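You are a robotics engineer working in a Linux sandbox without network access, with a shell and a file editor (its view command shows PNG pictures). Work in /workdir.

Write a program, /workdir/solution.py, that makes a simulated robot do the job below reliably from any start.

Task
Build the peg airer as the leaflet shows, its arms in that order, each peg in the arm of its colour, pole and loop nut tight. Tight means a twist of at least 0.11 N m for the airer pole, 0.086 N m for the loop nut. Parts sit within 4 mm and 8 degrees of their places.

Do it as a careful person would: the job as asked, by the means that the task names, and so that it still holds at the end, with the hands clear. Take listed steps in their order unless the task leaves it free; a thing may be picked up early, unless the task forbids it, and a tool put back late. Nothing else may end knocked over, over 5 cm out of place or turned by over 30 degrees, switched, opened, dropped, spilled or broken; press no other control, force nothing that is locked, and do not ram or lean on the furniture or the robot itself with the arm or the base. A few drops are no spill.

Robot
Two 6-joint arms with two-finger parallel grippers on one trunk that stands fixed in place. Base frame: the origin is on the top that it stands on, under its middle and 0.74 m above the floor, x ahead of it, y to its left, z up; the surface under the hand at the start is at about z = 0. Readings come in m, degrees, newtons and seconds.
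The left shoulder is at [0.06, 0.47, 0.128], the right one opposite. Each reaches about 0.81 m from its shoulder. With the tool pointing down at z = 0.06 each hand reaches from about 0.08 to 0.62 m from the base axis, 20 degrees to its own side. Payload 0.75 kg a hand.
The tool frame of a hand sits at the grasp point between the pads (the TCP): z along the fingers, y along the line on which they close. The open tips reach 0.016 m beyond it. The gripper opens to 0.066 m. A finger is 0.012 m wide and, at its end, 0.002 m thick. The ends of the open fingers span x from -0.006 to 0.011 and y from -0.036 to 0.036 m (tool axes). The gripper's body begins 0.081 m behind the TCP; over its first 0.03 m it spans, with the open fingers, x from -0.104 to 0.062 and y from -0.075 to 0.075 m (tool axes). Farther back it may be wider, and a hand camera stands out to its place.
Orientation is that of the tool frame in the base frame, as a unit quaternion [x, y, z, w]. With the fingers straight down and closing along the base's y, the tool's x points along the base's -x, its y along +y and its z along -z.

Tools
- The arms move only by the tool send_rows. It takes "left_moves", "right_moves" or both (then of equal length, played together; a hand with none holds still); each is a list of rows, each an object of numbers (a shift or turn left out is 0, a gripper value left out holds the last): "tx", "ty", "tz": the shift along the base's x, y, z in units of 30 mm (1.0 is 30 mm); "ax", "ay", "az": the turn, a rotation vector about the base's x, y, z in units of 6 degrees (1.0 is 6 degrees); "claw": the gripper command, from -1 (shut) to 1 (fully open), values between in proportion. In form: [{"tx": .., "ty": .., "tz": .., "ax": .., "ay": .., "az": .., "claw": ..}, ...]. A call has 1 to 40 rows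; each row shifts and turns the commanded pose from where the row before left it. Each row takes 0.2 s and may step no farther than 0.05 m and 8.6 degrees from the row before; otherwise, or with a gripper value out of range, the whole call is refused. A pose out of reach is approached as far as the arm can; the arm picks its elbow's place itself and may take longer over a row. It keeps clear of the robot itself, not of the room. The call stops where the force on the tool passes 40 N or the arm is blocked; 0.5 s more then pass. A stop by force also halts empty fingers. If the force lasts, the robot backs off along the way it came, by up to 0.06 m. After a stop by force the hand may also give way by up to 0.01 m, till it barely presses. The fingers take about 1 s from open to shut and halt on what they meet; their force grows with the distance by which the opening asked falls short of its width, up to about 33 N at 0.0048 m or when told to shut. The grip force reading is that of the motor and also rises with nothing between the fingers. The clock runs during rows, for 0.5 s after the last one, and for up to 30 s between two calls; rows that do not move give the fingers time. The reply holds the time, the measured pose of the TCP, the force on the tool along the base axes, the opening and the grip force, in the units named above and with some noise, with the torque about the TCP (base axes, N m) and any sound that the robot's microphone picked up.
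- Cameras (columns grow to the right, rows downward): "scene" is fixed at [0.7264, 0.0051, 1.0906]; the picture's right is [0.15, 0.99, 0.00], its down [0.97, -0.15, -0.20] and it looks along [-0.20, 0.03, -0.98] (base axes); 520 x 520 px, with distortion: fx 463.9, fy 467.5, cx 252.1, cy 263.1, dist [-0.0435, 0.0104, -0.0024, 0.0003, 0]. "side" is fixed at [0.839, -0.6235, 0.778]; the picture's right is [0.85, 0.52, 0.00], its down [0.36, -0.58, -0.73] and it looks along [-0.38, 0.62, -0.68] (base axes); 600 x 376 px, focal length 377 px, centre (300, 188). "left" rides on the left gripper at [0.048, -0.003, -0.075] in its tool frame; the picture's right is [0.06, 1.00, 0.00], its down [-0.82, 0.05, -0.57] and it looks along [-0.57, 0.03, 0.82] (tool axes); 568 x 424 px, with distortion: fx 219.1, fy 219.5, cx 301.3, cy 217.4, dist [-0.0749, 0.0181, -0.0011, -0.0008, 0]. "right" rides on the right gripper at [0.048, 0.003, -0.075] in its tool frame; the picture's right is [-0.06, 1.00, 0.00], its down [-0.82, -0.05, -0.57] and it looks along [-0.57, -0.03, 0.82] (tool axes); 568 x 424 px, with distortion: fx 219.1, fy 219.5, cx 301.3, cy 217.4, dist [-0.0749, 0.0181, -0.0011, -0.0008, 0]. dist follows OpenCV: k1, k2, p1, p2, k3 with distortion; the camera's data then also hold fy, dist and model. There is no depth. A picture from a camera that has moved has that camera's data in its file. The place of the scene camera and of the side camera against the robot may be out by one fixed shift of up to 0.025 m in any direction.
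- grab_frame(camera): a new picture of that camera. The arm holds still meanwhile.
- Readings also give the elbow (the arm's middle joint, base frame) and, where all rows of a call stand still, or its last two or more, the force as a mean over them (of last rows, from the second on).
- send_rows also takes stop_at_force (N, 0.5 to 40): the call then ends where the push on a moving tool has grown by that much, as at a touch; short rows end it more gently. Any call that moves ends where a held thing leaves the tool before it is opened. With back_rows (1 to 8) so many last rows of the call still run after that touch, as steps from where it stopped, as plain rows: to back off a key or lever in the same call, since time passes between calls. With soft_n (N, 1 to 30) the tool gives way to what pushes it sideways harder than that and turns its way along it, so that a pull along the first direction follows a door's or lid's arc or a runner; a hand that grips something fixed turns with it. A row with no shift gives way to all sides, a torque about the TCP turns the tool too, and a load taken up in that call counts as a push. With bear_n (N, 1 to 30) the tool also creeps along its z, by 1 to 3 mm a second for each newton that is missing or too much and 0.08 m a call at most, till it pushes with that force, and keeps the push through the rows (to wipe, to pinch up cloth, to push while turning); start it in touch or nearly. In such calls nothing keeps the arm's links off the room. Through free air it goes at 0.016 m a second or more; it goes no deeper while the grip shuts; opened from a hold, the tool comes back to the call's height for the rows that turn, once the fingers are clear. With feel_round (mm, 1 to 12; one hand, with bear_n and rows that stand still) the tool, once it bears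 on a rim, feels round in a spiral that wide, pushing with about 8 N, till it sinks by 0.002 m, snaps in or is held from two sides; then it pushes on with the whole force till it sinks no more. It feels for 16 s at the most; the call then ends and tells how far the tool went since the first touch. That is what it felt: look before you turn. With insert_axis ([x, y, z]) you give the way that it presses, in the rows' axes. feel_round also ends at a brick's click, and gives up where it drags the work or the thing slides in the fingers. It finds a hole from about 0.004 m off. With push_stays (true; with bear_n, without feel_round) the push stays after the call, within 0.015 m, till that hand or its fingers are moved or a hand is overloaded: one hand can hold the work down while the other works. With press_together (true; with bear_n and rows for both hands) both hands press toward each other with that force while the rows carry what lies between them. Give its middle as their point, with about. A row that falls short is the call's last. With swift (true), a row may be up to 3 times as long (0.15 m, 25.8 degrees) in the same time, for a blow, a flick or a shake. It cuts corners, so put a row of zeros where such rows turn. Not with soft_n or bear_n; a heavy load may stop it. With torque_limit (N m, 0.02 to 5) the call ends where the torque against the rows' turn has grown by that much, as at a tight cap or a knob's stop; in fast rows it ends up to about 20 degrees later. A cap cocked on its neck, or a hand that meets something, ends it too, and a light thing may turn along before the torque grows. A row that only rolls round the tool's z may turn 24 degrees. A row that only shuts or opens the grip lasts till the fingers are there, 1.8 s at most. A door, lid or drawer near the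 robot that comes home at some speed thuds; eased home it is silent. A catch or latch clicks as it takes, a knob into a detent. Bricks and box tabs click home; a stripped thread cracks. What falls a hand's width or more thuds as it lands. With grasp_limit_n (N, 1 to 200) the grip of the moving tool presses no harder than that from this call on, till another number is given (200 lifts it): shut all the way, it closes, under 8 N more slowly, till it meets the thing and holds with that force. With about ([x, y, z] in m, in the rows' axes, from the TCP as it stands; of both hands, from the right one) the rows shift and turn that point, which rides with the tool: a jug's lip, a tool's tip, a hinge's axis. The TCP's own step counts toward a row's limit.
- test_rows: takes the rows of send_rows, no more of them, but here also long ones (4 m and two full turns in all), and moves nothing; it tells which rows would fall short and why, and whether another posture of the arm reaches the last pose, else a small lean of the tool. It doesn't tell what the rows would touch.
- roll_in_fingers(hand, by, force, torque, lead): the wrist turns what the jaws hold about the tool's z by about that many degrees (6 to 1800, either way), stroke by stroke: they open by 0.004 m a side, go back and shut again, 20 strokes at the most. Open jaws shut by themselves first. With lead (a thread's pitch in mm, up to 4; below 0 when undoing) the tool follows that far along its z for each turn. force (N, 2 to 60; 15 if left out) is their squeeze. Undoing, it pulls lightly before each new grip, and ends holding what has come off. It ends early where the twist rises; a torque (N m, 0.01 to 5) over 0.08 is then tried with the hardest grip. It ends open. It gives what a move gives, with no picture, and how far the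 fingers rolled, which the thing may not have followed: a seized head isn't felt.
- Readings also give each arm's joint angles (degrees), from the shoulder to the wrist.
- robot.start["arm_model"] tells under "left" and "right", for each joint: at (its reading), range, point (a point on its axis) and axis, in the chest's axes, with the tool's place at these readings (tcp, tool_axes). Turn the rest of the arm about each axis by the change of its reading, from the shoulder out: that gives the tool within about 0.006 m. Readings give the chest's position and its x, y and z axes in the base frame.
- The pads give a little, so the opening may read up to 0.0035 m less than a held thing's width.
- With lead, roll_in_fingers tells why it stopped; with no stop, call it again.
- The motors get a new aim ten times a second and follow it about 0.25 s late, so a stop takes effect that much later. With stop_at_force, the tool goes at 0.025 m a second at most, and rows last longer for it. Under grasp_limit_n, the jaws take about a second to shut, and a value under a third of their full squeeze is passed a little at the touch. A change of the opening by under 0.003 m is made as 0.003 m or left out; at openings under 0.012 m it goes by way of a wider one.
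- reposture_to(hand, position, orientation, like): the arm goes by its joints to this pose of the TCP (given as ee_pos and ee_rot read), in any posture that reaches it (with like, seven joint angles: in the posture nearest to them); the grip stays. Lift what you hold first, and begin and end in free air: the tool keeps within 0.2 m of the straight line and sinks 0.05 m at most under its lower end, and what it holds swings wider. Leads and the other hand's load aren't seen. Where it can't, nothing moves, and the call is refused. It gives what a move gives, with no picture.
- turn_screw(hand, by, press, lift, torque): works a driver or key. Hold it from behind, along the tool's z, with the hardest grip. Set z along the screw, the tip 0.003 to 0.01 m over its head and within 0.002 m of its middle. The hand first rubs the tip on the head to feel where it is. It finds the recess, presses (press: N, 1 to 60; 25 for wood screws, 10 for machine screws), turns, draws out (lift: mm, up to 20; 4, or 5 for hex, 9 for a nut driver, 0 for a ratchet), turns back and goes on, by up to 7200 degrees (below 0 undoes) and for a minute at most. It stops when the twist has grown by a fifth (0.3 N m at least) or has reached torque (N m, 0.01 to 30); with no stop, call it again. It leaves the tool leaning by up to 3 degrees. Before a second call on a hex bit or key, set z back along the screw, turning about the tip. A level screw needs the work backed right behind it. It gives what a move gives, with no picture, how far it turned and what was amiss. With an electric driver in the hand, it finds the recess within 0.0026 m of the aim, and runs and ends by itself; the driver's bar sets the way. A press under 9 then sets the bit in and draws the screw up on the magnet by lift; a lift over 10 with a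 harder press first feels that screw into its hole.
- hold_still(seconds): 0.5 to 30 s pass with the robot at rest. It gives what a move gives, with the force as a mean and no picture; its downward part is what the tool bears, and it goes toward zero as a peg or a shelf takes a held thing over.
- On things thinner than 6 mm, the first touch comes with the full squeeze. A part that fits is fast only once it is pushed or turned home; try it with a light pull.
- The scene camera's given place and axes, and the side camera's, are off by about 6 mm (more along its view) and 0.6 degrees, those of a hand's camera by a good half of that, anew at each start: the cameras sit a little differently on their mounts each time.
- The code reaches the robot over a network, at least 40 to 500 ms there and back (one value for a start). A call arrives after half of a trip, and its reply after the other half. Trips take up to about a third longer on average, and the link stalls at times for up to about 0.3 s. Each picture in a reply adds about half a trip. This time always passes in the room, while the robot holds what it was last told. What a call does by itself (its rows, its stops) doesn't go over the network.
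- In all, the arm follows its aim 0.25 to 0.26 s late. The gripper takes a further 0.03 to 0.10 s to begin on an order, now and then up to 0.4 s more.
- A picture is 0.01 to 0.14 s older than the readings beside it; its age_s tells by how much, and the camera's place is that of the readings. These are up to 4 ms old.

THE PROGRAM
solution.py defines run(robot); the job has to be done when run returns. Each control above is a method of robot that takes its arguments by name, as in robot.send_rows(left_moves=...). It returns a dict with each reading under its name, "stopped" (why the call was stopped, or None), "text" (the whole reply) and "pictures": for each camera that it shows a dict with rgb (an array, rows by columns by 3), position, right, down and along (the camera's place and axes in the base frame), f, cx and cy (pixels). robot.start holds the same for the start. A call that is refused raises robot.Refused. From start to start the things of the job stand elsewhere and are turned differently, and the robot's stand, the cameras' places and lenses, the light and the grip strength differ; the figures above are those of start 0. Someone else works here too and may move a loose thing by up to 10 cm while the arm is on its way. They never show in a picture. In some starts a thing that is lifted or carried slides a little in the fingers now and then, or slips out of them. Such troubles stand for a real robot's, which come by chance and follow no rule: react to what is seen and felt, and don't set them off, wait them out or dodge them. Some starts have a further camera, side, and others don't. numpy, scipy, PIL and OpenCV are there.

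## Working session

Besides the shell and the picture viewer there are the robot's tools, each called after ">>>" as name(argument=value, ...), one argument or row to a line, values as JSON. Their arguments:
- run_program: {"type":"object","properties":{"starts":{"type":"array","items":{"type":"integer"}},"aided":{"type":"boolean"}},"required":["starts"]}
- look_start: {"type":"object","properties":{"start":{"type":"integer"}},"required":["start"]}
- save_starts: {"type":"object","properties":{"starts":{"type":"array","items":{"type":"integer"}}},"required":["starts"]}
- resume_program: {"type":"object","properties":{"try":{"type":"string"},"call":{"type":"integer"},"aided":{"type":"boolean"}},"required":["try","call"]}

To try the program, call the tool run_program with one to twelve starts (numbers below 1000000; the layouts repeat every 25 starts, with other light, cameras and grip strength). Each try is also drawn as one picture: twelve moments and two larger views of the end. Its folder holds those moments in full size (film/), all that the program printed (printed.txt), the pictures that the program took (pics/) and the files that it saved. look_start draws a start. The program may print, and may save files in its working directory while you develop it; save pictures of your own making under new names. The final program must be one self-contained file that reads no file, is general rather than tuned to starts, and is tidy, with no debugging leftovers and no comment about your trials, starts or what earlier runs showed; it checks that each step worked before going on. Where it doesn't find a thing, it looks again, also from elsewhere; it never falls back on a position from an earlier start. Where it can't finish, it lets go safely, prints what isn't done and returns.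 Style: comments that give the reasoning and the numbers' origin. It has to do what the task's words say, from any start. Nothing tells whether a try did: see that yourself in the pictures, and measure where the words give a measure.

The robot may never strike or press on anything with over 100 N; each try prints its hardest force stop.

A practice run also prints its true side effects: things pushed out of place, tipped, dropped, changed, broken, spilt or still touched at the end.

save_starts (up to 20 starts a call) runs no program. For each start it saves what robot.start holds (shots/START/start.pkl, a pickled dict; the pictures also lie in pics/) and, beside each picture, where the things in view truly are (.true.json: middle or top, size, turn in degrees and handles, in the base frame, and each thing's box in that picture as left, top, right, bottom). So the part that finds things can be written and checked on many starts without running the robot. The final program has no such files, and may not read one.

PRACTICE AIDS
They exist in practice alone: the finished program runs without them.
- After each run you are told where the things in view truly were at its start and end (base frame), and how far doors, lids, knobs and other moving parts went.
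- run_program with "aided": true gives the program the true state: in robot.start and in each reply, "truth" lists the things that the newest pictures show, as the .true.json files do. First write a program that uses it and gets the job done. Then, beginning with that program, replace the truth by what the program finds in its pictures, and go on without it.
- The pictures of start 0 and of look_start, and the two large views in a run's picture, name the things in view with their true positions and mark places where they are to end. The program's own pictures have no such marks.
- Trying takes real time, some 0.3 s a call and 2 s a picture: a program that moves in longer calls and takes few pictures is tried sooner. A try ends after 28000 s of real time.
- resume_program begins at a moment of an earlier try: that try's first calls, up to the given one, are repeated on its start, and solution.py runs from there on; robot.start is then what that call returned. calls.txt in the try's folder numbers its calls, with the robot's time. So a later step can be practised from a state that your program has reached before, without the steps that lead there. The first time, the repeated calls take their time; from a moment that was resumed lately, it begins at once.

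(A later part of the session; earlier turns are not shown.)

```bash
cd /workdir; sed -n '3,70p' runs/040_start164/log.txt | cut -c1-230
```

```text
105 c52 p24 survey wrong []
105 c52 p24 spot [408. 71. 0.]
105 c52 p24 near pink peg 154.39 False
105 c52 p24 drag [-72.7 -0.6 0. ]
105 c52 p24 plan left 2.74 24 114
139 c54 p25 refit slate foot 0.92  56 [-0.06 -0.08 -0.62 0.06 0.05 -0.01] | err [0.2, -0.5, -0.6] tilt 0/0
146 c59 p25 settle 3 [-0.3 -1. -1.1]
147 c60 p25 grip slate foot 7.3
162 c71 p26 refit slate foot 0.62  59 [ 2.2 -3.6 0. 0. 0. 0. ] | err [0.9, 0.9, 0.0] tilt 0/0
162 c71 p26 drag [-0.4 5.2 0. ]
162 c71 p26 mount white pole
162 c71 p26 direct white pole 1.1 0 (0.008, False) 0 False
169 c73 p27 refit white pole 0.92  58 [-0.12 0.16 0. 0.01 -0.03 -0. ] | err [-0.2, -0.1, 0.9] tilt 0/0
175 c77 p27 settle 2 [ 0.7 0.13 -0.21]
176 c78 p27 grip white pole 20.9
180 c80 p27 STOP stopped in row 8 (left hand): the held thing left the tool; the commanded pose is now the measured one 
182 c82 p27 TROUBLE the left arm was stopped
182 c82 p27 mount white pole
186 c84 p28 refit white pole 0.24 [2, -4, -4, -5, -7, -12] 53 [-0.83 0.24 -0.57 0.54 -0.42 0. ] | err [-20.0, -31.1, 52.1] tilt 0/36
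186 c84 p28 refit white pole 0.57 [2, -11, 19, -7, -7, -12, 2, -4, -17] 53 [ 0.5 0.1 0.6 0.1 -35.4 0. ] | err [-19.4, -30.0, 51.6] tilt 36/36
186 c84 p28 TROUBLE the white pole has swung in the fingers
189 c86 p28 mount white pole
192 c88 p29 refit white pole 0.52 [18, 18, 15, 14, 3, -6] 51 [-2.2 -0.6 0.5 0.5 -3. 0.4] | err [-3.3, 1.9, 56.6] tilt 4/5
192 c88 p29 refit slate foot 0.67  34 [ 0.03 -0.04 -0. 0. -0. 0. ] | err [0.9, 0.9, -0.0] tilt 0/0
195 c90 p30 refit white pole 0.4 [11, 2, 8, -5, -2, -6] 53 [-0.8 0.2 0. 0.2 -1.7 0.2] | err [-2.5, 1.8, 34.4] tilt 3/5
195 c90 p30 refit slate foot 0.73  70 [ 0.06 0.05 -0.01 0. -0. -0. ] | err [1.0, 1.0, -0.0] tilt 0/0
203 c97 p30 settle 6 [-0.2 -1.1 3.3]
214 c108 p30 STOP stopped in row 2 (left hand): the force on the tool passed its limit at 40 N (the readings are from after the stop); the commanded pose is now the measured one 
216 c110 p30 TROUBLE the left arm was stopped
232 c114 p31 refit white pole 0.79 [31, 24, -2, 31, -6, -10] 57 [-10.3 -0.2 12.8 -0.1 -0.5 -0. ] | err [1.2, -1.4, 5.4] tilt 3/1
236 c116 p31 seat 1 [-885.2] [1.2, 0.1, -885.2, 0.0] floor -900.53
241 c120 p31 mount white pole
241 c120 p31 direct white pole 1.14 0 (0.008, False) 0 False
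250 c123 p32 refit white pole 0.43  58 [ 4.2 -0.8 0. 0.1 -0.1 0.6] | err [-63.9, 30.2, 80.3] tilt 2/90
250 c123 p32 direct white pole 1.14 0 (0.008, False) 0 False
254 c125 p33 refit white pole 0.51  116 [ 1. -0.5 0.1 0.2 -0.1 1.2] | err [-62.9, 29.7, 80.4] tilt 2/90
262 c131 p33 settle 4 [-0.18 0.29 0.79]
264 c132 p33 grip white pole 0.0
264 c132 p33 TROUBLE the fingers missed the white pole
268 c135 p33 mount white pole
268 c135 p33 direct white pole 1.16 0 (0.008, False) 0 False
276 c138 p34 refit white pole 0.3  58 [ 2.4 -1.4 0. 0. 0. 0.1] | err [-62.9, 29.7, 80.4] tilt 2/90
276 c138 p34 SEARCH white pole | err [0.2, 0.4, -1.2] tilt 91/90
320 c149 p38 refit grey parts tray 0.77  427 [-1.5 0. 1. 0.2 -0.1 0. ] | err [-0.0, -0.3, 1.0] tilt 0/0
320 c149 p38 refit white hub 0.98  425 [-0.55 0.19 -0.07 0.02 0.03 0.14] | err [0.5, -0.0, -0.4] tilt 0/0
320 c149 p38 refit white nut 0.9  164 [-0.76 0.84 -0.06 0.01 -0.04 -0.02] | err [0.3, -0.2, 0.7] tilt 0/0
320 c149 p38 refit slate disc 0.81  151 [-0.35 0.17 0.06 -0.01 0. -0. ] | err [1.1, 0.0, 0.3] tilt 0/0
320 c149 p38 refit red peg 0.91  285 [-0.12 0.28 -0.1 0.01 -0.02 -0. ] | err [-0.3, -0.1, 0.3] tilt 0/0
320 c149 p38 refit yellow peg 0.87  213 [ 0.02 -0.17 0.07 0. -0.03 0.4 ] | err [-1.0, -0.1, 2.9] tilt 86/83
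320 c149 p38 refit green peg 0.97  294 [-0.31 0.1 -0.08 -0.03 0.02 -0. ] | err [-0.5, 0.0, -0.1] tilt 0/0
320 c149 p38 refit pink peg 0.25  214 [ 0.4 -1.2 -0. 0. 0. -0. ] | err [16.8, 16.7, 28.3] tilt 0/83
320 c149 p38 REVIEW pink peg False | err [-0.6, 0.1, 1.3] tilt 91/83
320 c149 p38 TROUBLE the white pole cannot be picked up
320 c149 p38 mount white pole
320 c149 p38 SEARCH white pole | err [0.2, 0.2, -0.2] tilt 92/90
371 c160 p42 refit grey parts tray 0.81  422 [ 0.15 -0.11 0.78 0.01 -0.14 0.05] | err [0.1, -0.5, 1.7] tilt 0/0
371 c160 p42 refit white hub 0.98  429 [ 0.03 0.04 0.19 -0. 0.03 0.03] | err [0.6, 0.0, -0.2] tilt 0/0
371 c160 p42 refit white nut 0.91  165 [ 0.15 0.16 -0.03 0. -0.06 0.12] | err [0.5, -0.0, 0.6] tilt 0/0
371 c160 p42 refit slate disc 0.81  151 [-0.09 0.21 0.12 -0.01 -0. 0. ] | err [1.0, 0.2, 0.4] tilt 0/0
371 c160 p42 refit red peg 0.88  288 [ 0.18 0.08 0.05 -0. -0.03 -0. ] | err [-0.1, -0.0, 0.3] tilt 0/0
371 c160 p42 refit yellow peg 0.85  209 [ 0.22 0.03 0.04 0. -0.02 0.06] | err [-0.8, 0.0, 3.0] tilt 86/83
371 c160 p42 refit green peg 0.96  294 [ 0.05 -0.08 0.09 -0.03 -0. -0. ] | err [-0.4, -0.0, -0.0] tilt 0/0
371 c160 p42 refit pink peg 0.86  204 [ 0.54 -0.22 -0.04 0.03 -0.03 -0.54] | err [-0.3, 0.1, 1.3] tilt 91/83
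371 c160 p42 TROUBLE the white pole cannot be picked up
```

```bash
cd /workdir && wc -l src/*.py && cat src/g_job.py
```

```text
  356 src/a_core.py
   97 src/b_view.py
   76 src/c_calib.py
  210 src/d_shapes.py
  120 src/e_find.py
  298 src/f_plan.py
  698 src/g_job.py
 1855 total


# ---------------------------------------------------------------- the job

SURVEY = np.array([[0, -25, 110, 0, 85, 0], [-5, 15, 72, -25, 100, -60], [-12, 18, 58, 0, 100, -130],
                   [-10, 25, 55, 35, 110, 35], [-30, 25, 55, 15, 110, 85], [-45, 15, 68, -15, 75, 40],
                   [-45, 15, 65, 15, 70, 130], [-45, 10, 55, -5, 95, 140], [-28, 12, 70, 10, 70, 150],
                   [-8, 10, 75, 0, 85, 160], [-30, 5, 78, -10, 102, 110], [-20, -35, 125, 25, 72, 70.]])
PARK = SURVEY[0]
TABLE = (0.15, -0.65), (0.8, 0.65)

# Heights of each part over its final place: where it clears the airer, first meets it, and comes to rest on it.
Seat = collections.namedtuple('Seat', 'clear rim floor')
SEATS = {kind: Seat(*np.array(heights) * MM) for kind, heights in {
    'pole': (12, 12, 3.5), 'hub': (62, 62, 0), 'arm': (18, 18, 1), 'disc': (24, 24, 1),
    'nut': (12, 12, 6), 'peg': (64.5, 14.5, 11)}.items()}
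HOVER = 12 * MM
POCKET, RING = 22.5 * MM, 127.5 * MM


def upright(T):
    return frame(T[:3, 3], rz(bearing(T[:3, 0])))


class Job:
    def __init__(self, robot):
        self.robot, self.scene = robot, Scene()
        self.left, self.right = self.arms = [Arm(robot, name, robot.start) for name in ('left', 'right')]
        self.left.other, self.right.other = self.right, self.left
        self.trays = [Body('parts tray', 'grey'), Body('arm tray', 'grey')]
        self.scene.rack = self.trays[0]
        self.foot, self.disc = Body('foot', 'slate'), Body('disc', 'slate')
        self.hub, self.pole, self.nut = [Body(kind, 'white') for kind in ('hub', 'pole', 'nut')]
        self.bars, self.pegs = [[Body(kind, colour) for colour in COLOURS] for kind in ('arm', 'peg')]
        self.places = {body: frame(Z * height * MM) for body, height in
                       ((self.foot, 0), (self.pole, 20), (self.hub, 110), (self.disc, 148), (self.nut, 160))}
        self.built, self.loose, self.bound_for = [self.foot], set(), frame()
        self.turned, self.pressed, self.mishaps = collections.Counter(), collections.Counter(), 0

    # ------------------------------------------------------------ moving and looking

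    def move(self, arm, q, alone=True):
        """Brings the arm to that posture, clear of everything; unless they work together, the other arm parks first."""
        other = arm.other
        if q is None:
            raise Trouble(f'the {arm.name} arm does not reach')
        if alone and max(abs(other.q - PARK)[:3]) > 25:
            self.move(other, PARK, False)
        self.bound_for = arm.tool(q)
        with self.scene.imagining(present=[Limb(other, [other.q])]):
            arm.travel(self.scene.route(arm, q))

    def look(self, arm):
        if not arm.load and arm.width < OPEN - 3 * MM:
            arm.jaws(OPEN)
        return View(arm, self.robot.grab_frame(camera=arm.name)['pictures'][arm.name])

    def survey(self):
        for arm in self.arms:
            View(arm, self.robot.start['pictures'][arm.name])
        for arm in self.arms[::-1]:
            arm.anchor()
            arm.travel([arm.q, PARK])
        views = []
        for elsewhere in (0, 1, -1):
            for arm in self.arms[::-1]:
                for q in (SURVEY + elsewhere * np.array([4, 0, 0, 0, 0, 12])) * [-arm.sign, 1, 1, -arm.sign, 1, -arm.sign]:
                    arm.travel([arm.q, q])
                    views.append(self.look(arm))
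            self.leaflet, order = read_leaflet(calibrate(self.arms, views), views)
            if order:
                break
        else:
            raise Trouble('the leaflet cannot be read')
        for parts, out, height in ((self.bars, POCKET, 116 * MM), (self.pegs, POCKET + RING, 83.5 * MM)):
            parts.sort(key=lambda part: order.index(part.colour))
            self.places.update({part: frame(R=rz(72 * k)) @ frame([out, 0, height]) for k, part in enumerate(parts)})
        things = self.scene.things = [self.leaflet]
        left, right = [[view for view in views if view.arm is arm] for arm in self.arms]
        for bodies, pictures, low, high in (([self.foot], views, (0.25, -0.25), (0.7, 0.25)),
                                            ([self.trays[1], *self.bars], right, (0.25, -0.65), (0.78, 0)),
                                            ([self.trays[0], self.hub, self.pole, self.nut, self.disc, *self.pegs],
                                             left, (0.22, 0), (0.78, 0.62))):
            for body in bodies:
                if not find(body, pictures, things, low, high):
                    self.search(body)
                self.hang(body)
                things.append(body)

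    def search(self, body):
        """Looks for a thing that is not where it was, from the nearer arm's survey postures first."""
        note('SEARCH', body)
        last = np.array([0.45, 0, 0]) if body.T is None else body.T[:3, 3]
        views = []
        for arm in sorted(self.arms, key=lambda arm: norm(arm.shoulder - last)):
            postures = SURVEY * [-arm.sign, 1, 1, -arm.sign, 1, -arm.sign]
            for q in sorted(postures, key=lambda q: norm(apply(inv(arm.camera(q)), last * [1, 1, 0]) - [0, -0.08, 0.2])):
                try:
                    self.move(arm, q)
                except Trouble:
                    continue
                views.append(self.look(arm))
                if len(views) % 4 == 0 and (body in self.built[1:] and self.refit([body], views, (3, 3, 3, 2, 2, 4))
                                            or find(body, views, self.scene.things, *TABLE)):
                    spy('found', body)
                    body.strayed = False
                    self.review(views, body)
                    return views
        raise Trouble(f'the {body} is nowhere to be seen')

    def review(self, views, found):
        """Where one loose thing has moved, others may have, too: these are found anew as far as the views show them."""
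        loads = [arm.load for arm in self.arms]
        for body in self.scene.things:
            if body not in (self.leaflet, found, *loads, *self.built) and sum(self.in_sight([body], [view]) for view in views) > 1:
                if not self.refit([body], views, (3, 3, 0.5, 0.3, 0.3, 2), enough=0.4):
                    body.strayed = not find(body, views, self.scene.things, *TABLE)
                    note('  REVIEW', body, body.strayed); spy('', body)
            if body not in loads:
                self.hang(body)

    def hang(self, body):
        """A peg that is upright over a hole of the rack hangs in it, which gives its height."""
        for hole in self.scene.holes() if body.kind == 'peg' else ():
            if apart(body.T, hole)[0] < 0.014 and body.T[2, 2] > 0.98:
                body.T = frame([*body.T[:2, 3], hole[2, 3]])

    def refit(self, bodies, views, spread, pivot=None, moves=(), enough=0.33):
        """Corrects the pose of bodies that move as one from the views, if these show them; tells whether they do."""
        before, fits = [body.T for body in bodies], []
        for move in (np.eye(4), *moves):
            for body, T in zip(bodies, before):
                body.T = move @ T
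            support, count = fit(bodies, views, spread, self.scene.things, pivot, (14, 8, 5, 3, 2))
            fits.append(((support - 0.2) * count - (0.13 * fits[0][2] if fits else 0), support, count, [body.T for body in bodies]))
            if fits[0][1] > 0.8:
                break
        _, support, _, poses = max(fits, key=lambda f: f[0])
        P = frame(before[0][:3, 3]) if pivot is None else pivot
        note('  refit', 'airer' if len(bodies) > 2 else bodies[0], float(support), [round(f[0]) for f in fits] if len(fits) > 1 else '', fits[0][2] - 5, untwist(inv(P) @ poses[0] @ inv(before[0]) @ P) / np.repeat([MM, DEG], 3))
        for body, T in zip(bodies, poses if support > enough else before):
            body.T = T
        spy('', bodies[-1])
        return support > enough

    def place(self, body, base):
        """The final place of a part, going by the pose of another part."""
        return upright(base.T @ inv(self.places[base]) @ self.places[body])

    def stand_airer(self, T):
        for body in self.built:
            body.T = shifted(T @ self.places[body], Z * (SEATS[body.kind].floor if body in self.loose else 0))

    def in_sight(self, bodies, views):
        return sum(len(body.outline(view, self.scene.things)[0]) for body in bodies for view in views) > 25

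    def see_airer(self, views):
        """Measures where the airer stands and how it is turned; tells whether the views show it."""
        bars, turns = [bar for bar in self.bars if bar in self.built], np.arange(-180, 180, 2)
        poses = np.array([self.foot.T @ frame(R=rz(turn)) for turn in turns])
        votes = np.ones(len(turns))
        for bar, view in itertools.product(bars, views):
            uv = view.project([apply(T @ self.places[bar], np.linspace([20, 0, 28], [110, 0, 28], 10) * MM) for T in poses])
            votes += np.sum(likeness(bar.colour, view.colours(uv)) * view.shows(uv), 1)
        best = np.argmax(votes * (1 - abs(turns) / 360))
        if bars: note('  votes', turns[best], votes[best], votes[90])
        self.stand_airer(self.foot.T)
        core = [body for body in self.built if body.kind in ('foot', 'pole', 'hub')]
        seen = self.refit(core + bars, views, (3, 3, 0, 0, 0, 4 * (self.hub in core)), None, [poses[best] @ inv(self.foot.T)])
        self.stand_airer(self.foot.T)
        return seen

    def see_bar(self, bar, views):
        """Measures where a bar's ring is; its peg goes along."""
        peg, before = self.pegs[self.bars.index(bar)], bar.T
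        swings = [bar.T @ frame(R=rz(turn)) @ inv(bar.T) for turn in (-6, -3, 3, 6)]
        seen = self.refit([bar], views, (2, 3, 1.5, 0.5, 0.5, 2), bar.T @ frame(RING * X), swings)
        if peg in self.built:
            peg.T = bar.T @ inv(before) @ peg.T
        return seen

    def see_peg(self, peg, views):
        """Measures how high and how tilted a peg stands in its ring."""
        bar = self.bars[self.pegs.index(peg)]
        if not self.see_bar(bar, views):
            return False
        peg.T = self.place(peg, bar)
        return self.refit([peg], views, (0.4, 0.4, 3, 4, 4, 0), peg.T @ frame(55 * MM * Z), [frame(Z * h * MM) for h in (5, 11)])

    def inspect(self, views):
        """Checks that the airer is as it should be, as far as the views show it: above all its newest part."""
        if not self.see_airer(views) and self.in_sight([self.foot], views):
            self.foot.strayed = True
            raise Trouble('the airer is not where it was')
        for body in [body for body in self.built[:-1] if body.colour in COLOURS] + self.built[-1:]:
            place = body.T
            turns = (-3, 3) if body.colour in COLOURS else (-60, -30, 30, 60, 90) if body is self.nut else ()
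            swings = [self.foot.T @ frame(R=rz(turn)) @ inv(self.foot.T) for turn in turns]
            if self.in_sight([body], views) and not self.refit([body], views, (1.5, 1.5, 3, 2, 2, 4), None, swings, 0.25):
                self.search(body)
            if apart(body.T, place)[0] > (0.025 if body.kind == 'peg' else 0.015):
                self.built.remove(body)
                raise Trouble(f'the {body} is not in its place')
            body.T = place

    def hover(self, arm, T, body, alone=True):
        """Brings the tool to T, over a part of the airer, and measures that part from there."""
        self.move(arm, arm.joints(T), alone)
        before, views = body.T, [self.look(arm)]
        self.see_airer(views)
        seen = (self.see_peg(body, views) if body.kind == 'peg' else
                self.refit([body], views, (2, 2, 0.5, 0.3, 0.3, 8), body.T @ GRIPS[body.kind][0].pose))
        if not seen or apart(body.T, before)[0] > 0.025:
            self.foot.strayed = True
            raise Trouble(f'the {body} is not where it was')

    # ------------------------------------------------------------ taking and placing

    def take(self, arm, body, way):
        """Closes the fingers on the body. False if it was not where it was thought to be."""
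        _, turn, lean, spare, slanted, grip = way
        hold = grasp(grip, grip.turns[turn], grip.leans[lean])
        planned = body.T @ hold
        retreat = grip.rise * (-planned[:3, 2] if slanted else Z)
        self.move(arm, arm.joints(shifted(planned, retreat)))
        views, body.glimpses = body.glimpses + [self.look(arm)], []
        tilt = 0.3 if body.T[2, 2] > 0.99 else 3
        if not self.in_sight([body], views[-1:]):
            arm.line(shifted(planned, 0.03 * unit(retreat)))
            views.append(self.look(arm))
        if not self.refit([body], views, (4, 4, 0.5 if len(views) == 1 else 2, tilt, tilt, 5), frame((body.T @ grip.pose)[:3, 3]),
                          enough=0.5 if body.kind == 'arm' else 0.4):
            self.scene.shunned.append(planned)
            self.search(body)
            return False
        T = body.T @ hold
        distance, angle = apart(T, planned)
        if distance > 4 * MM or angle > 8:
            body.glimpses = views[-1:]
            return False
        arm.jaws(grip.width + 2 * spare)
        arm.retreat = retreat
        arm.line(shifted(T, unit(retreat) * MM))
        arm.settle(PAD, apply(T, PAD))
        off = apply(inv(arm.tool()) @ T, PAD) - PAD
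        width = arm.jaws(0)
        note('  grip', body, width / MM)
        if not -4.5 * MM < width - grip.width < 3.5 * MM:
            raise Trouble(f'the fingers missed the {body}')
        arm.load, arm.grip, arm.chances = body, grip, 0
        arm.gripped = arm.held = frame(off * [1, 0, 1]) @ inv(hold)
        return True

    def withdraw(self, arm):
        retreat, arm.retreat = arm.retreat, None
        T = shifted(arm.tool(), retreat)
        if retreat[2] > 0.4 * norm(retreat):
            arm.sink(-6 * MM)
        arm.line(arm.raised(T, 0) if arm.joints(T, 0.6) is None else T)

    def let_go(self, arm):
        body, arm.load = arm.load, None
        body.T = arm.tool() @ arm.held
        underneath = abs(arm.tool()[2, 1]) > 0.6
        if underneath:
            arm.retreat, body.T, body.strayed = -0.045 * arm.tool()[:3, 2], settled(body, body.T), True
        arm.jaws(OPEN if underneath else arm.grip.width + 8 * MM)
        self.withdraw(arm)

    def see_load(self, arm):
        """Measures how the load sits in the fingers, where it may have slid down or swung about the pads."""
        view, body = self.look(arm), arm.load
        tool = arm.tool(view.q)
        body.T, pads = tool @ arm.gripped, tool @ frame(PAD)
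        slides = [frame((tool[:3, 1] * tool[2, 1] - Z) * d * MM) for d in (5, 10, 15)]
        swings = [pads @ frame(R=ry(d)) @ inv(pads) for d in (-48, -36, -24, -12, 12, 24, 36, 48)]
< truncated lines 286-406 >
...height', off / MM, met)
        if not met or norm(off[:2]) > 9 * MM or off[2] > floor + (7 * MM if base.kind == 'arm' else max(3 * MM, 0.3 * (rim - floor))):
            arm.retreat = (clear + HOVER - off[2]) * Z
            raise Trouble(f'the {body} did not go in')
        arm.retreat = max(clear + HOVER, arm.grip.rise) * Z
        return offset

    def persist(self, step, *arguments):
        """Runs a step; after a mishap it backs the hands off and runs it again."""
        self.scene.shunned = []
        for tries_left in range(5, -1, -1):
            try:
                for arm in self.arms:
                    self.back_off(arm)
                for arm in self.arms:
                    if arm.load and arm.chances <= 0:
                        self.unload(arm)
                if self.foot.strayed:
                    self.inspect(self.search(self.foot))
                return step(*arguments)
            except Trouble as trouble:
                note('TROUBLE', trouble)
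                self.mishaps += 1
                self.scene.shunned.append(self.bound_for)
                if not tries_left or self.mishaps > 25:
                    raise

    def back_off(self, arm):
        if arm.load is self.foot:
            arm.load = None
        if arm.retreat is not None:
            if not arm.load:
                arm.jaws(arm.width + 0.012)
            self.withdraw(arm)

    def mount(self, arm, body, base):
        if body in self.built:
            return
        note('mount', body)
        if arm.load is not body:
            self.fetch(arm, body, self.place(body, base))
        self.places[body] = self.places[base] @ self.insert(arm, base, inv(self.places[base]) @ self.places[body])
        self.built.append(body)
        if body.kind in ('pole', 'nut', 'peg'):
            self.loose.add(body)
        self.let_go(arm)
        self.inspect([self.look(arm)])

    # ------------------------------------------------------------ the steps

    def drag_foot(self):
        foot, grip, spot = self.foot, GRIPS['foot'][0], self.scene.canopy.T[:3, 3]
        stud = grip.pose[:3, 3]
        for attempt in range(6):
            foot.T = frame(foot.T[:3, 3] * [1, 1, 0], rz(bearing(spot - foot.T[:3, 3])))
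            gap = spot - foot.T[:3, 3]
            note('drag', gap / MM)
            if norm(gap + 2 * MM * X) < (5 + attempt) * MM:
                return
            options = [(*cheapest(self.scene.picks(arm, foot, grip), self.scene.puts(arm, foot, grip, shifted(foot.T, gap), grip.rise)), arm)
                       for arm in self.arms if not arm.load]
            cost, way, arm = min(options, key=lambda option: option[0])
            if cost == np.inf:
                break
            note('  plan', arm.name, cost, grip.leans[way.lean], grip.turns[way.turn])
            if not self.take(arm, foot, way):
                continue
            for _ in range(6):
                gap = (spot - apply(arm.tool() @ arm.held, stud)) * [1, 1, 0]
                if norm(gap) > 1.5 * MM and arm.width > 6.3 * MM:
                    n = int(norm(gap) / (7 * MM)) + 1
                    path = [arm.joints(shifted(arm.tool(), gap * k / n)) for k in range(1, n + 1)]
                    arm.steer([arm.aim + q - arm.q for q in path[:9] if q is not None], 1)
            self.let_go(arm)
            foot.T = frame(apply(foot.T, stud) * [1, 1, 0])
            if not self.refit([foot], [self.look(arm)], (4, 4, 0, 0, 0, 0), enough=0.5):
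                self.search(foot)
        raise Trouble('the foot cannot be brought within reach of both hands')

    def clear_spot(self):
        scene = self.scene
        spot = scene.canopy.T[:3, 3]
        for peg in sorted(self.pegs, key=lambda peg: -peg.T[2, 2] - norm(peg.T[:3, 3] - spot)):
            out = norm((apply(peg.T, peg.points) - spot)[:, :2]).min()
            with scene.imagining(present=[scene.canopy]):
                shut_in = out < 0.15 or out < 0.22 and all(way.cost > 8 for way in scene.picks(self.left, peg, GRIPS['peg'][0]))
            if out < 0.22: note('near', peg, out / MM, shut_in)
            if shut_in:
                self.shift_peg(peg)

    def screw(self, body, stroke, least):
        arm, grip = self.left, GRIPS[body.kind][0]
        starts = [grasp(grip, turn, 0) for turn in grip.turns if arm.joints(body.T @ grasp(grip, turn, 0)) is not None]
        if not starts:
            raise Trouble(f'the {body} is out of reach')
        hold = min(starts, key=lambda hold: abs(arm.joints(body.T @ hold)[5] + stroke / 2 - 20))
        self.hover(arm, arm.raised(body.T @ hold, grip.rise - SEATS[body.kind].floor), body)
        T = upright(body.T) @ hold
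        arm.jaws(grip.width + 0.022)
        arm.retreat = grip.rise * Z
        axis = np.r_[body.T[:2, 3], (self.places[body] @ grip.pose)[2, 3] + 2.5 * MM]
        arm.line(shifted(T, axis - apply(T, PAD * Z)))
        torques = [0]
        tight = lambda: np.mean(torques[-2:]) > 0.26 or min(torques[-6:]) > 0.19
        for _ in range(20):
            arm.settle(PAD * Z, axis, 1.3 * MM, 2.5 * MM)
            if not -3.5 * MM < arm.jaws(0) - grip.width < 2 * MM:
                raise Trouble(f'the fingers missed the {body}')
            turns, centres = [], []
            while arm.aim[5] < stroke / 2 - 5 and not tight():
                step = min(48 if torques[-1] < 0.14 and body in self.loose else 15, stroke / 2 - arm.aim[5])
                arm.roll(step, 0 if turns else arm.lowering(4 * MM))
                self.turned[body] += step
                turns.append(arm.q[5])
                torques.append(arm.reply[arm.name + '_moment'][2])
                centres.append(apply(arm.tool(), PAD * Z) - axis)
            note('  stroke', arm.width / MM, np.mean(centres, 0) / MM, torques[-len(centres):], self.turned[body])
            arm.jaws(grip.width + 0.022)
            self.places[body] = frame(self.places[body][:3, 3], rz(bearing((inv(self.foot.T) @ arm.tool())[:3, 0])))
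            self.stand_airer(self.foot.T)
            if tight():
                break
            if len(turns) > 3:
                swing = np.exp(-1j * DEG * np.array(turns))
                middle = np.linalg.lstsq(np.c_[swing ** 0, swing], np.array(centres) @ [1, 1j, 0], rcond=None)[0][0]
                axis[:2] += np.clip([0.6 * middle.real, 0.6 * middle.imag], -2 * MM, 2 * MM)
            arm.roll(-stroke, arm.lowering(-4 * MM, 0))
        if not tight() or self.turned[body] < least:
            raise Trouble(f'the {body} does not screw down')
        self.loose.discard(body)
        self.withdraw(arm)
        self.inspect([self.look(arm)])

    def turn_hub(self, bar, by):
        """Pushes the bar round clockwise with the shut fingers, 0.1 m from the pole."""
        arm, scene = self.right, self.scene
        start = bearing(bar.T[:3, 0])
        spots = [self.foot.T[:3, 3] + rz(start + a) @ [0.1, 0, 0.135] for a in np.linspace(16, 6 - by, 22)]
        sweeps = np.array([[frame(P, pointing(heading, lean)) @ frame(-PAD) for P in spots]
                           for heading in range(0, 360, 20) for lean in range(-40, 41, 10)])
        costs = scene.costs(arm, sweeps[:, 0], [0.05 * Z] * len(sweeps), 0)
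        with scene.imagining(set(self.bars) & set(self.built)):
            costs += sum(scene.costs(arm, sweeps[:, k], [0.05 * Z] * len(sweeps), 0) for k in (7, 14, 21))
        note('turn hub', by, costs.min(), costs.argmin())
        if costs.min() == np.inf:
            raise Trouble('the hub cannot be turned')
        tools = list(sweeps[costs.argmin()])
        self.move(arm, arm.joints(shifted(tools[0], 0.05 * Z)))
        arm.jaws(0)
        arm.retreat = 0.05 * Z
        arm.line(tools[0])
        self.foot.strayed = True
        arm.follow([arm.joints(T) for T in tools + tools[-2:-4:-1]])
        self.foot.strayed = False
        self.stand_airer(self.foot.T @ frame(R=rz(-by)))
        self.withdraw(arm)
        self.inspect([self.look(arm)])

    def fit_pole(self):
        if self.pole not in self.built and apart(self.foot.T, self.scene.canopy.T)[0] > 0.015:
            self.drag_foot()
        self.mount(self.left, self.pole, self.foot)
        self.screw(self.pole, 300, 500)

    def handy_pocket(self):
        """The direction of the pocket that the right hand fills best."""
        directions = range(240, 300, 5)
        pockets = [frame(self.foot.T[:3, 3], rz(d)) @ self.places[self.bars[0]] for d in directions]
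        costs = [min(then.min() for _, then in self.scene.mounts(self.right, self.bars[0], T, 0.03)) for T in pockets]
        note('direction', np.array(costs))
        return directions[2 + np.argmin(np.convolve(np.minimum(costs, 20), np.ones(5), 'valid'))]

    def fit_bar(self, direction):
        bar = self.right.load or next(bar for bar in self.bars if bar not in self.built)
        ahead = lambda bar: wrap(bearing(self.place(bar, self.foot)[:3, 0]) - direction - 155) + 155
        for _ in range(7):
            handles = [bar for bar in self.bars if bar in self.built]
            if ahead(bar) < 12 or not handles or self.right.load:
                return self.mount(self.right, bar, self.hub)
            handle = min(handles, key=ahead)
            self.turn_hub(handle, min(ahead(bar), 72 + ahead(handle), 85))
        raise Trouble('the hub does not turn')

    def fit_nut(self):
        self.mount(self.left, self.nut, self.disc)
        self.screw(self.nut, 180, 1000)

    def press_pair(self, peg):
        """Presses the peg home while the other hand does the same to one across the airer, lest that tip."""
        arms, k, width = [self.right, self.left], self.pegs.index(peg), GRIPS['peg'][0].width
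        options = []
        for partner in self.pegs[k - 2], self.pegs[k - 3]:
            for pair in (peg, partner), (partner, peg):
                cost, holds = self.scene.presses(arms, pair, [self.place(peg, self.foot) for peg in pair])
                options.append((cost + 2 * (partner not in self.loose), pair, holds))
        cost, pair, holds = min(options, key=lambda option: option[0])
        note('press', *pair, np.array([o[0] for o in options]), [round(np.arccos(-T[2, 2]) / DEG) for T, _ in holds or ()])
        if cost == np.inf:
            raise Trouble(f'the {peg} cannot be pressed home')
        homes = {}
        for arm, peg, (T, retreat) in reversed(list(zip(arms, pair, holds))):
            self.hover(arm, shifted(T, retreat), peg, arm is self.left)
            head, homes[arm] = apply(peg.T, HEAD), apply(self.place(peg, self.bars[self.pegs.index(peg)]), HEAD)[2]
            arm.jaws(width + 0.014)
            arm.retreat = retreat
            arm.line(shifted(T, head + MM * Z - apply(T, PAD)))
            arm.settle(PAD, head, height=1.5 * MM)
        for arm, peg in zip(arms, pair):
            if not -4.5 * MM < arm.jaws(0) - width < 3 * MM:
                raise Trouble(f'the fingers missed the {peg}')
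        bear, proud = [arm.pressing(PAD) for arm in arms], np.full(2, np.inf)
        for force in range(4, 25, 4):
            before, proud = proud, np.array([bear[k](force - 5 * (proud[k] < -2 * MM)) - homes[arms[k]] for k in (0, 1)])
            note('  proud', proud / MM, [arm.width for arm in arms])
            if max(before + proud) < -2.5 * MM:
                break
        self.pressed.update(pair)
        for arm in arms:
            arm.steer(arm.aims([arm.q]))
        for arm in arms:
            arm.jaws(width + 0.014)
        for arm in arms:
            self.withdraw(arm)
        for arm, peg in zip(arms, pair):
            self.check_peg(peg, [self.look(arm)])
        peek(self, pair)

    def check_peg(self, peg, views):
        """Notes whether the peg is home, if the views show it."""
        self.see_airer(views)
        if self.see_peg(peg, views):
            proud = apply(peg.T - self.place(peg, self.bars[self.pegs.index(peg)]), HEAD)[2]
            note('  home?', peg, proud / MM, np.arccos(peg.T[2, 2]) / DEG)
            (self.loose.add if proud > 2.2 * MM or peg.T[2, 2] < np.cos(7 * DEG) else self.loose.discard)(peg)
        self.stand_airer(self.foot.T)

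    def fit_peg(self):
        missing = [peg for peg in self.pegs if peg not in self.built]
        if missing:
            peg = self.left.load or missing[0]
            self.mount(self.left, peg, self.bars[self.pegs.index(peg)])
        else:
            self.press_pair(min((peg for peg in self.pegs if peg in self.loose), key=self.pressed.__getitem__))

    def pegs_to_do(self):
        return any(peg not in self.built or peg in self.loose and self.pressed[peg] < 3 for peg in self.pegs)

    def check_all(self):
        """Looks the whole airer over from above the nut, in three directions."""
        arm, views = self.left, []
        above = arm.joints(arm.raised(frame(self.nut.T[:3, 3], pointing(bearing(self.nut.T[:3, 3] - arm.shoulder))), 0.08))
        for roll in (-120, 0, 120):
            self.move(arm, None if above is None else above + JOINT[5] * roll)
            views.append(self.look(arm))
        self.inspect(views)
        for peg in self.pegs:
            self.check_peg(peg, views)

    def build(self):
        scene = self.scene
        self.survey()
        spy('survey', self)
        scene.table = Delaunay(np.concatenate([apply(t.T, t.points) for t in scene.things] + [[a.shoulder for a in self.arms]])[:, :2])
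        scene.canopy = Body('canopy', None, frame(scene.work_spot(self.arms, self.leaflet, self.trays)))
        note('spot', scene.canopy.T[:3, 3] / MM)
        self.persist(self.clear_spot)
        self.persist(self.drag_foot)
        self.persist(self.fit_pole)
        direction = self.handy_pocket()
        self.stand_airer(frame(self.foot.T[:3, 3], rz(direction)))
        self.persist(self.mount, self.left, self.hub, self.pole)
        while set(self.bars) - set(self.built):
            self.persist(self.fit_bar, direction)
        self.persist(self.mount, self.left, self.disc, self.hub)
        self.persist(self.fit_nut)
        while self.pegs_to_do():
            self.persist(self.fit_peg)
            if not self.pegs_to_do():
                self.persist(self.check_all)

    def finish(self):
        """Empties the hands, brings them clear and says what is not done."""
        for arm in self.arms:
            try:
                self.back_off(arm)
                if arm.load:
                    self.unload(arm)
                self.move(arm, PARK, False)
            except Trouble as trouble:
                print(f'The {arm.name} hand is not clear: {trouble}.')
        for part in self.pole, self.hub, *self.bars, self.disc, self.nut, *self.pegs:
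            if part not in self.built or part in self.loose:
                print(f'Not done: the {part} is not {"fast" if part in self.built else "fitted"}.')


def run(robot):
    job = Job(robot)
    try:
        job.build()
    except Trouble as trouble:
        print(f'Stopped, because {trouble}.')
    job.finish()
```

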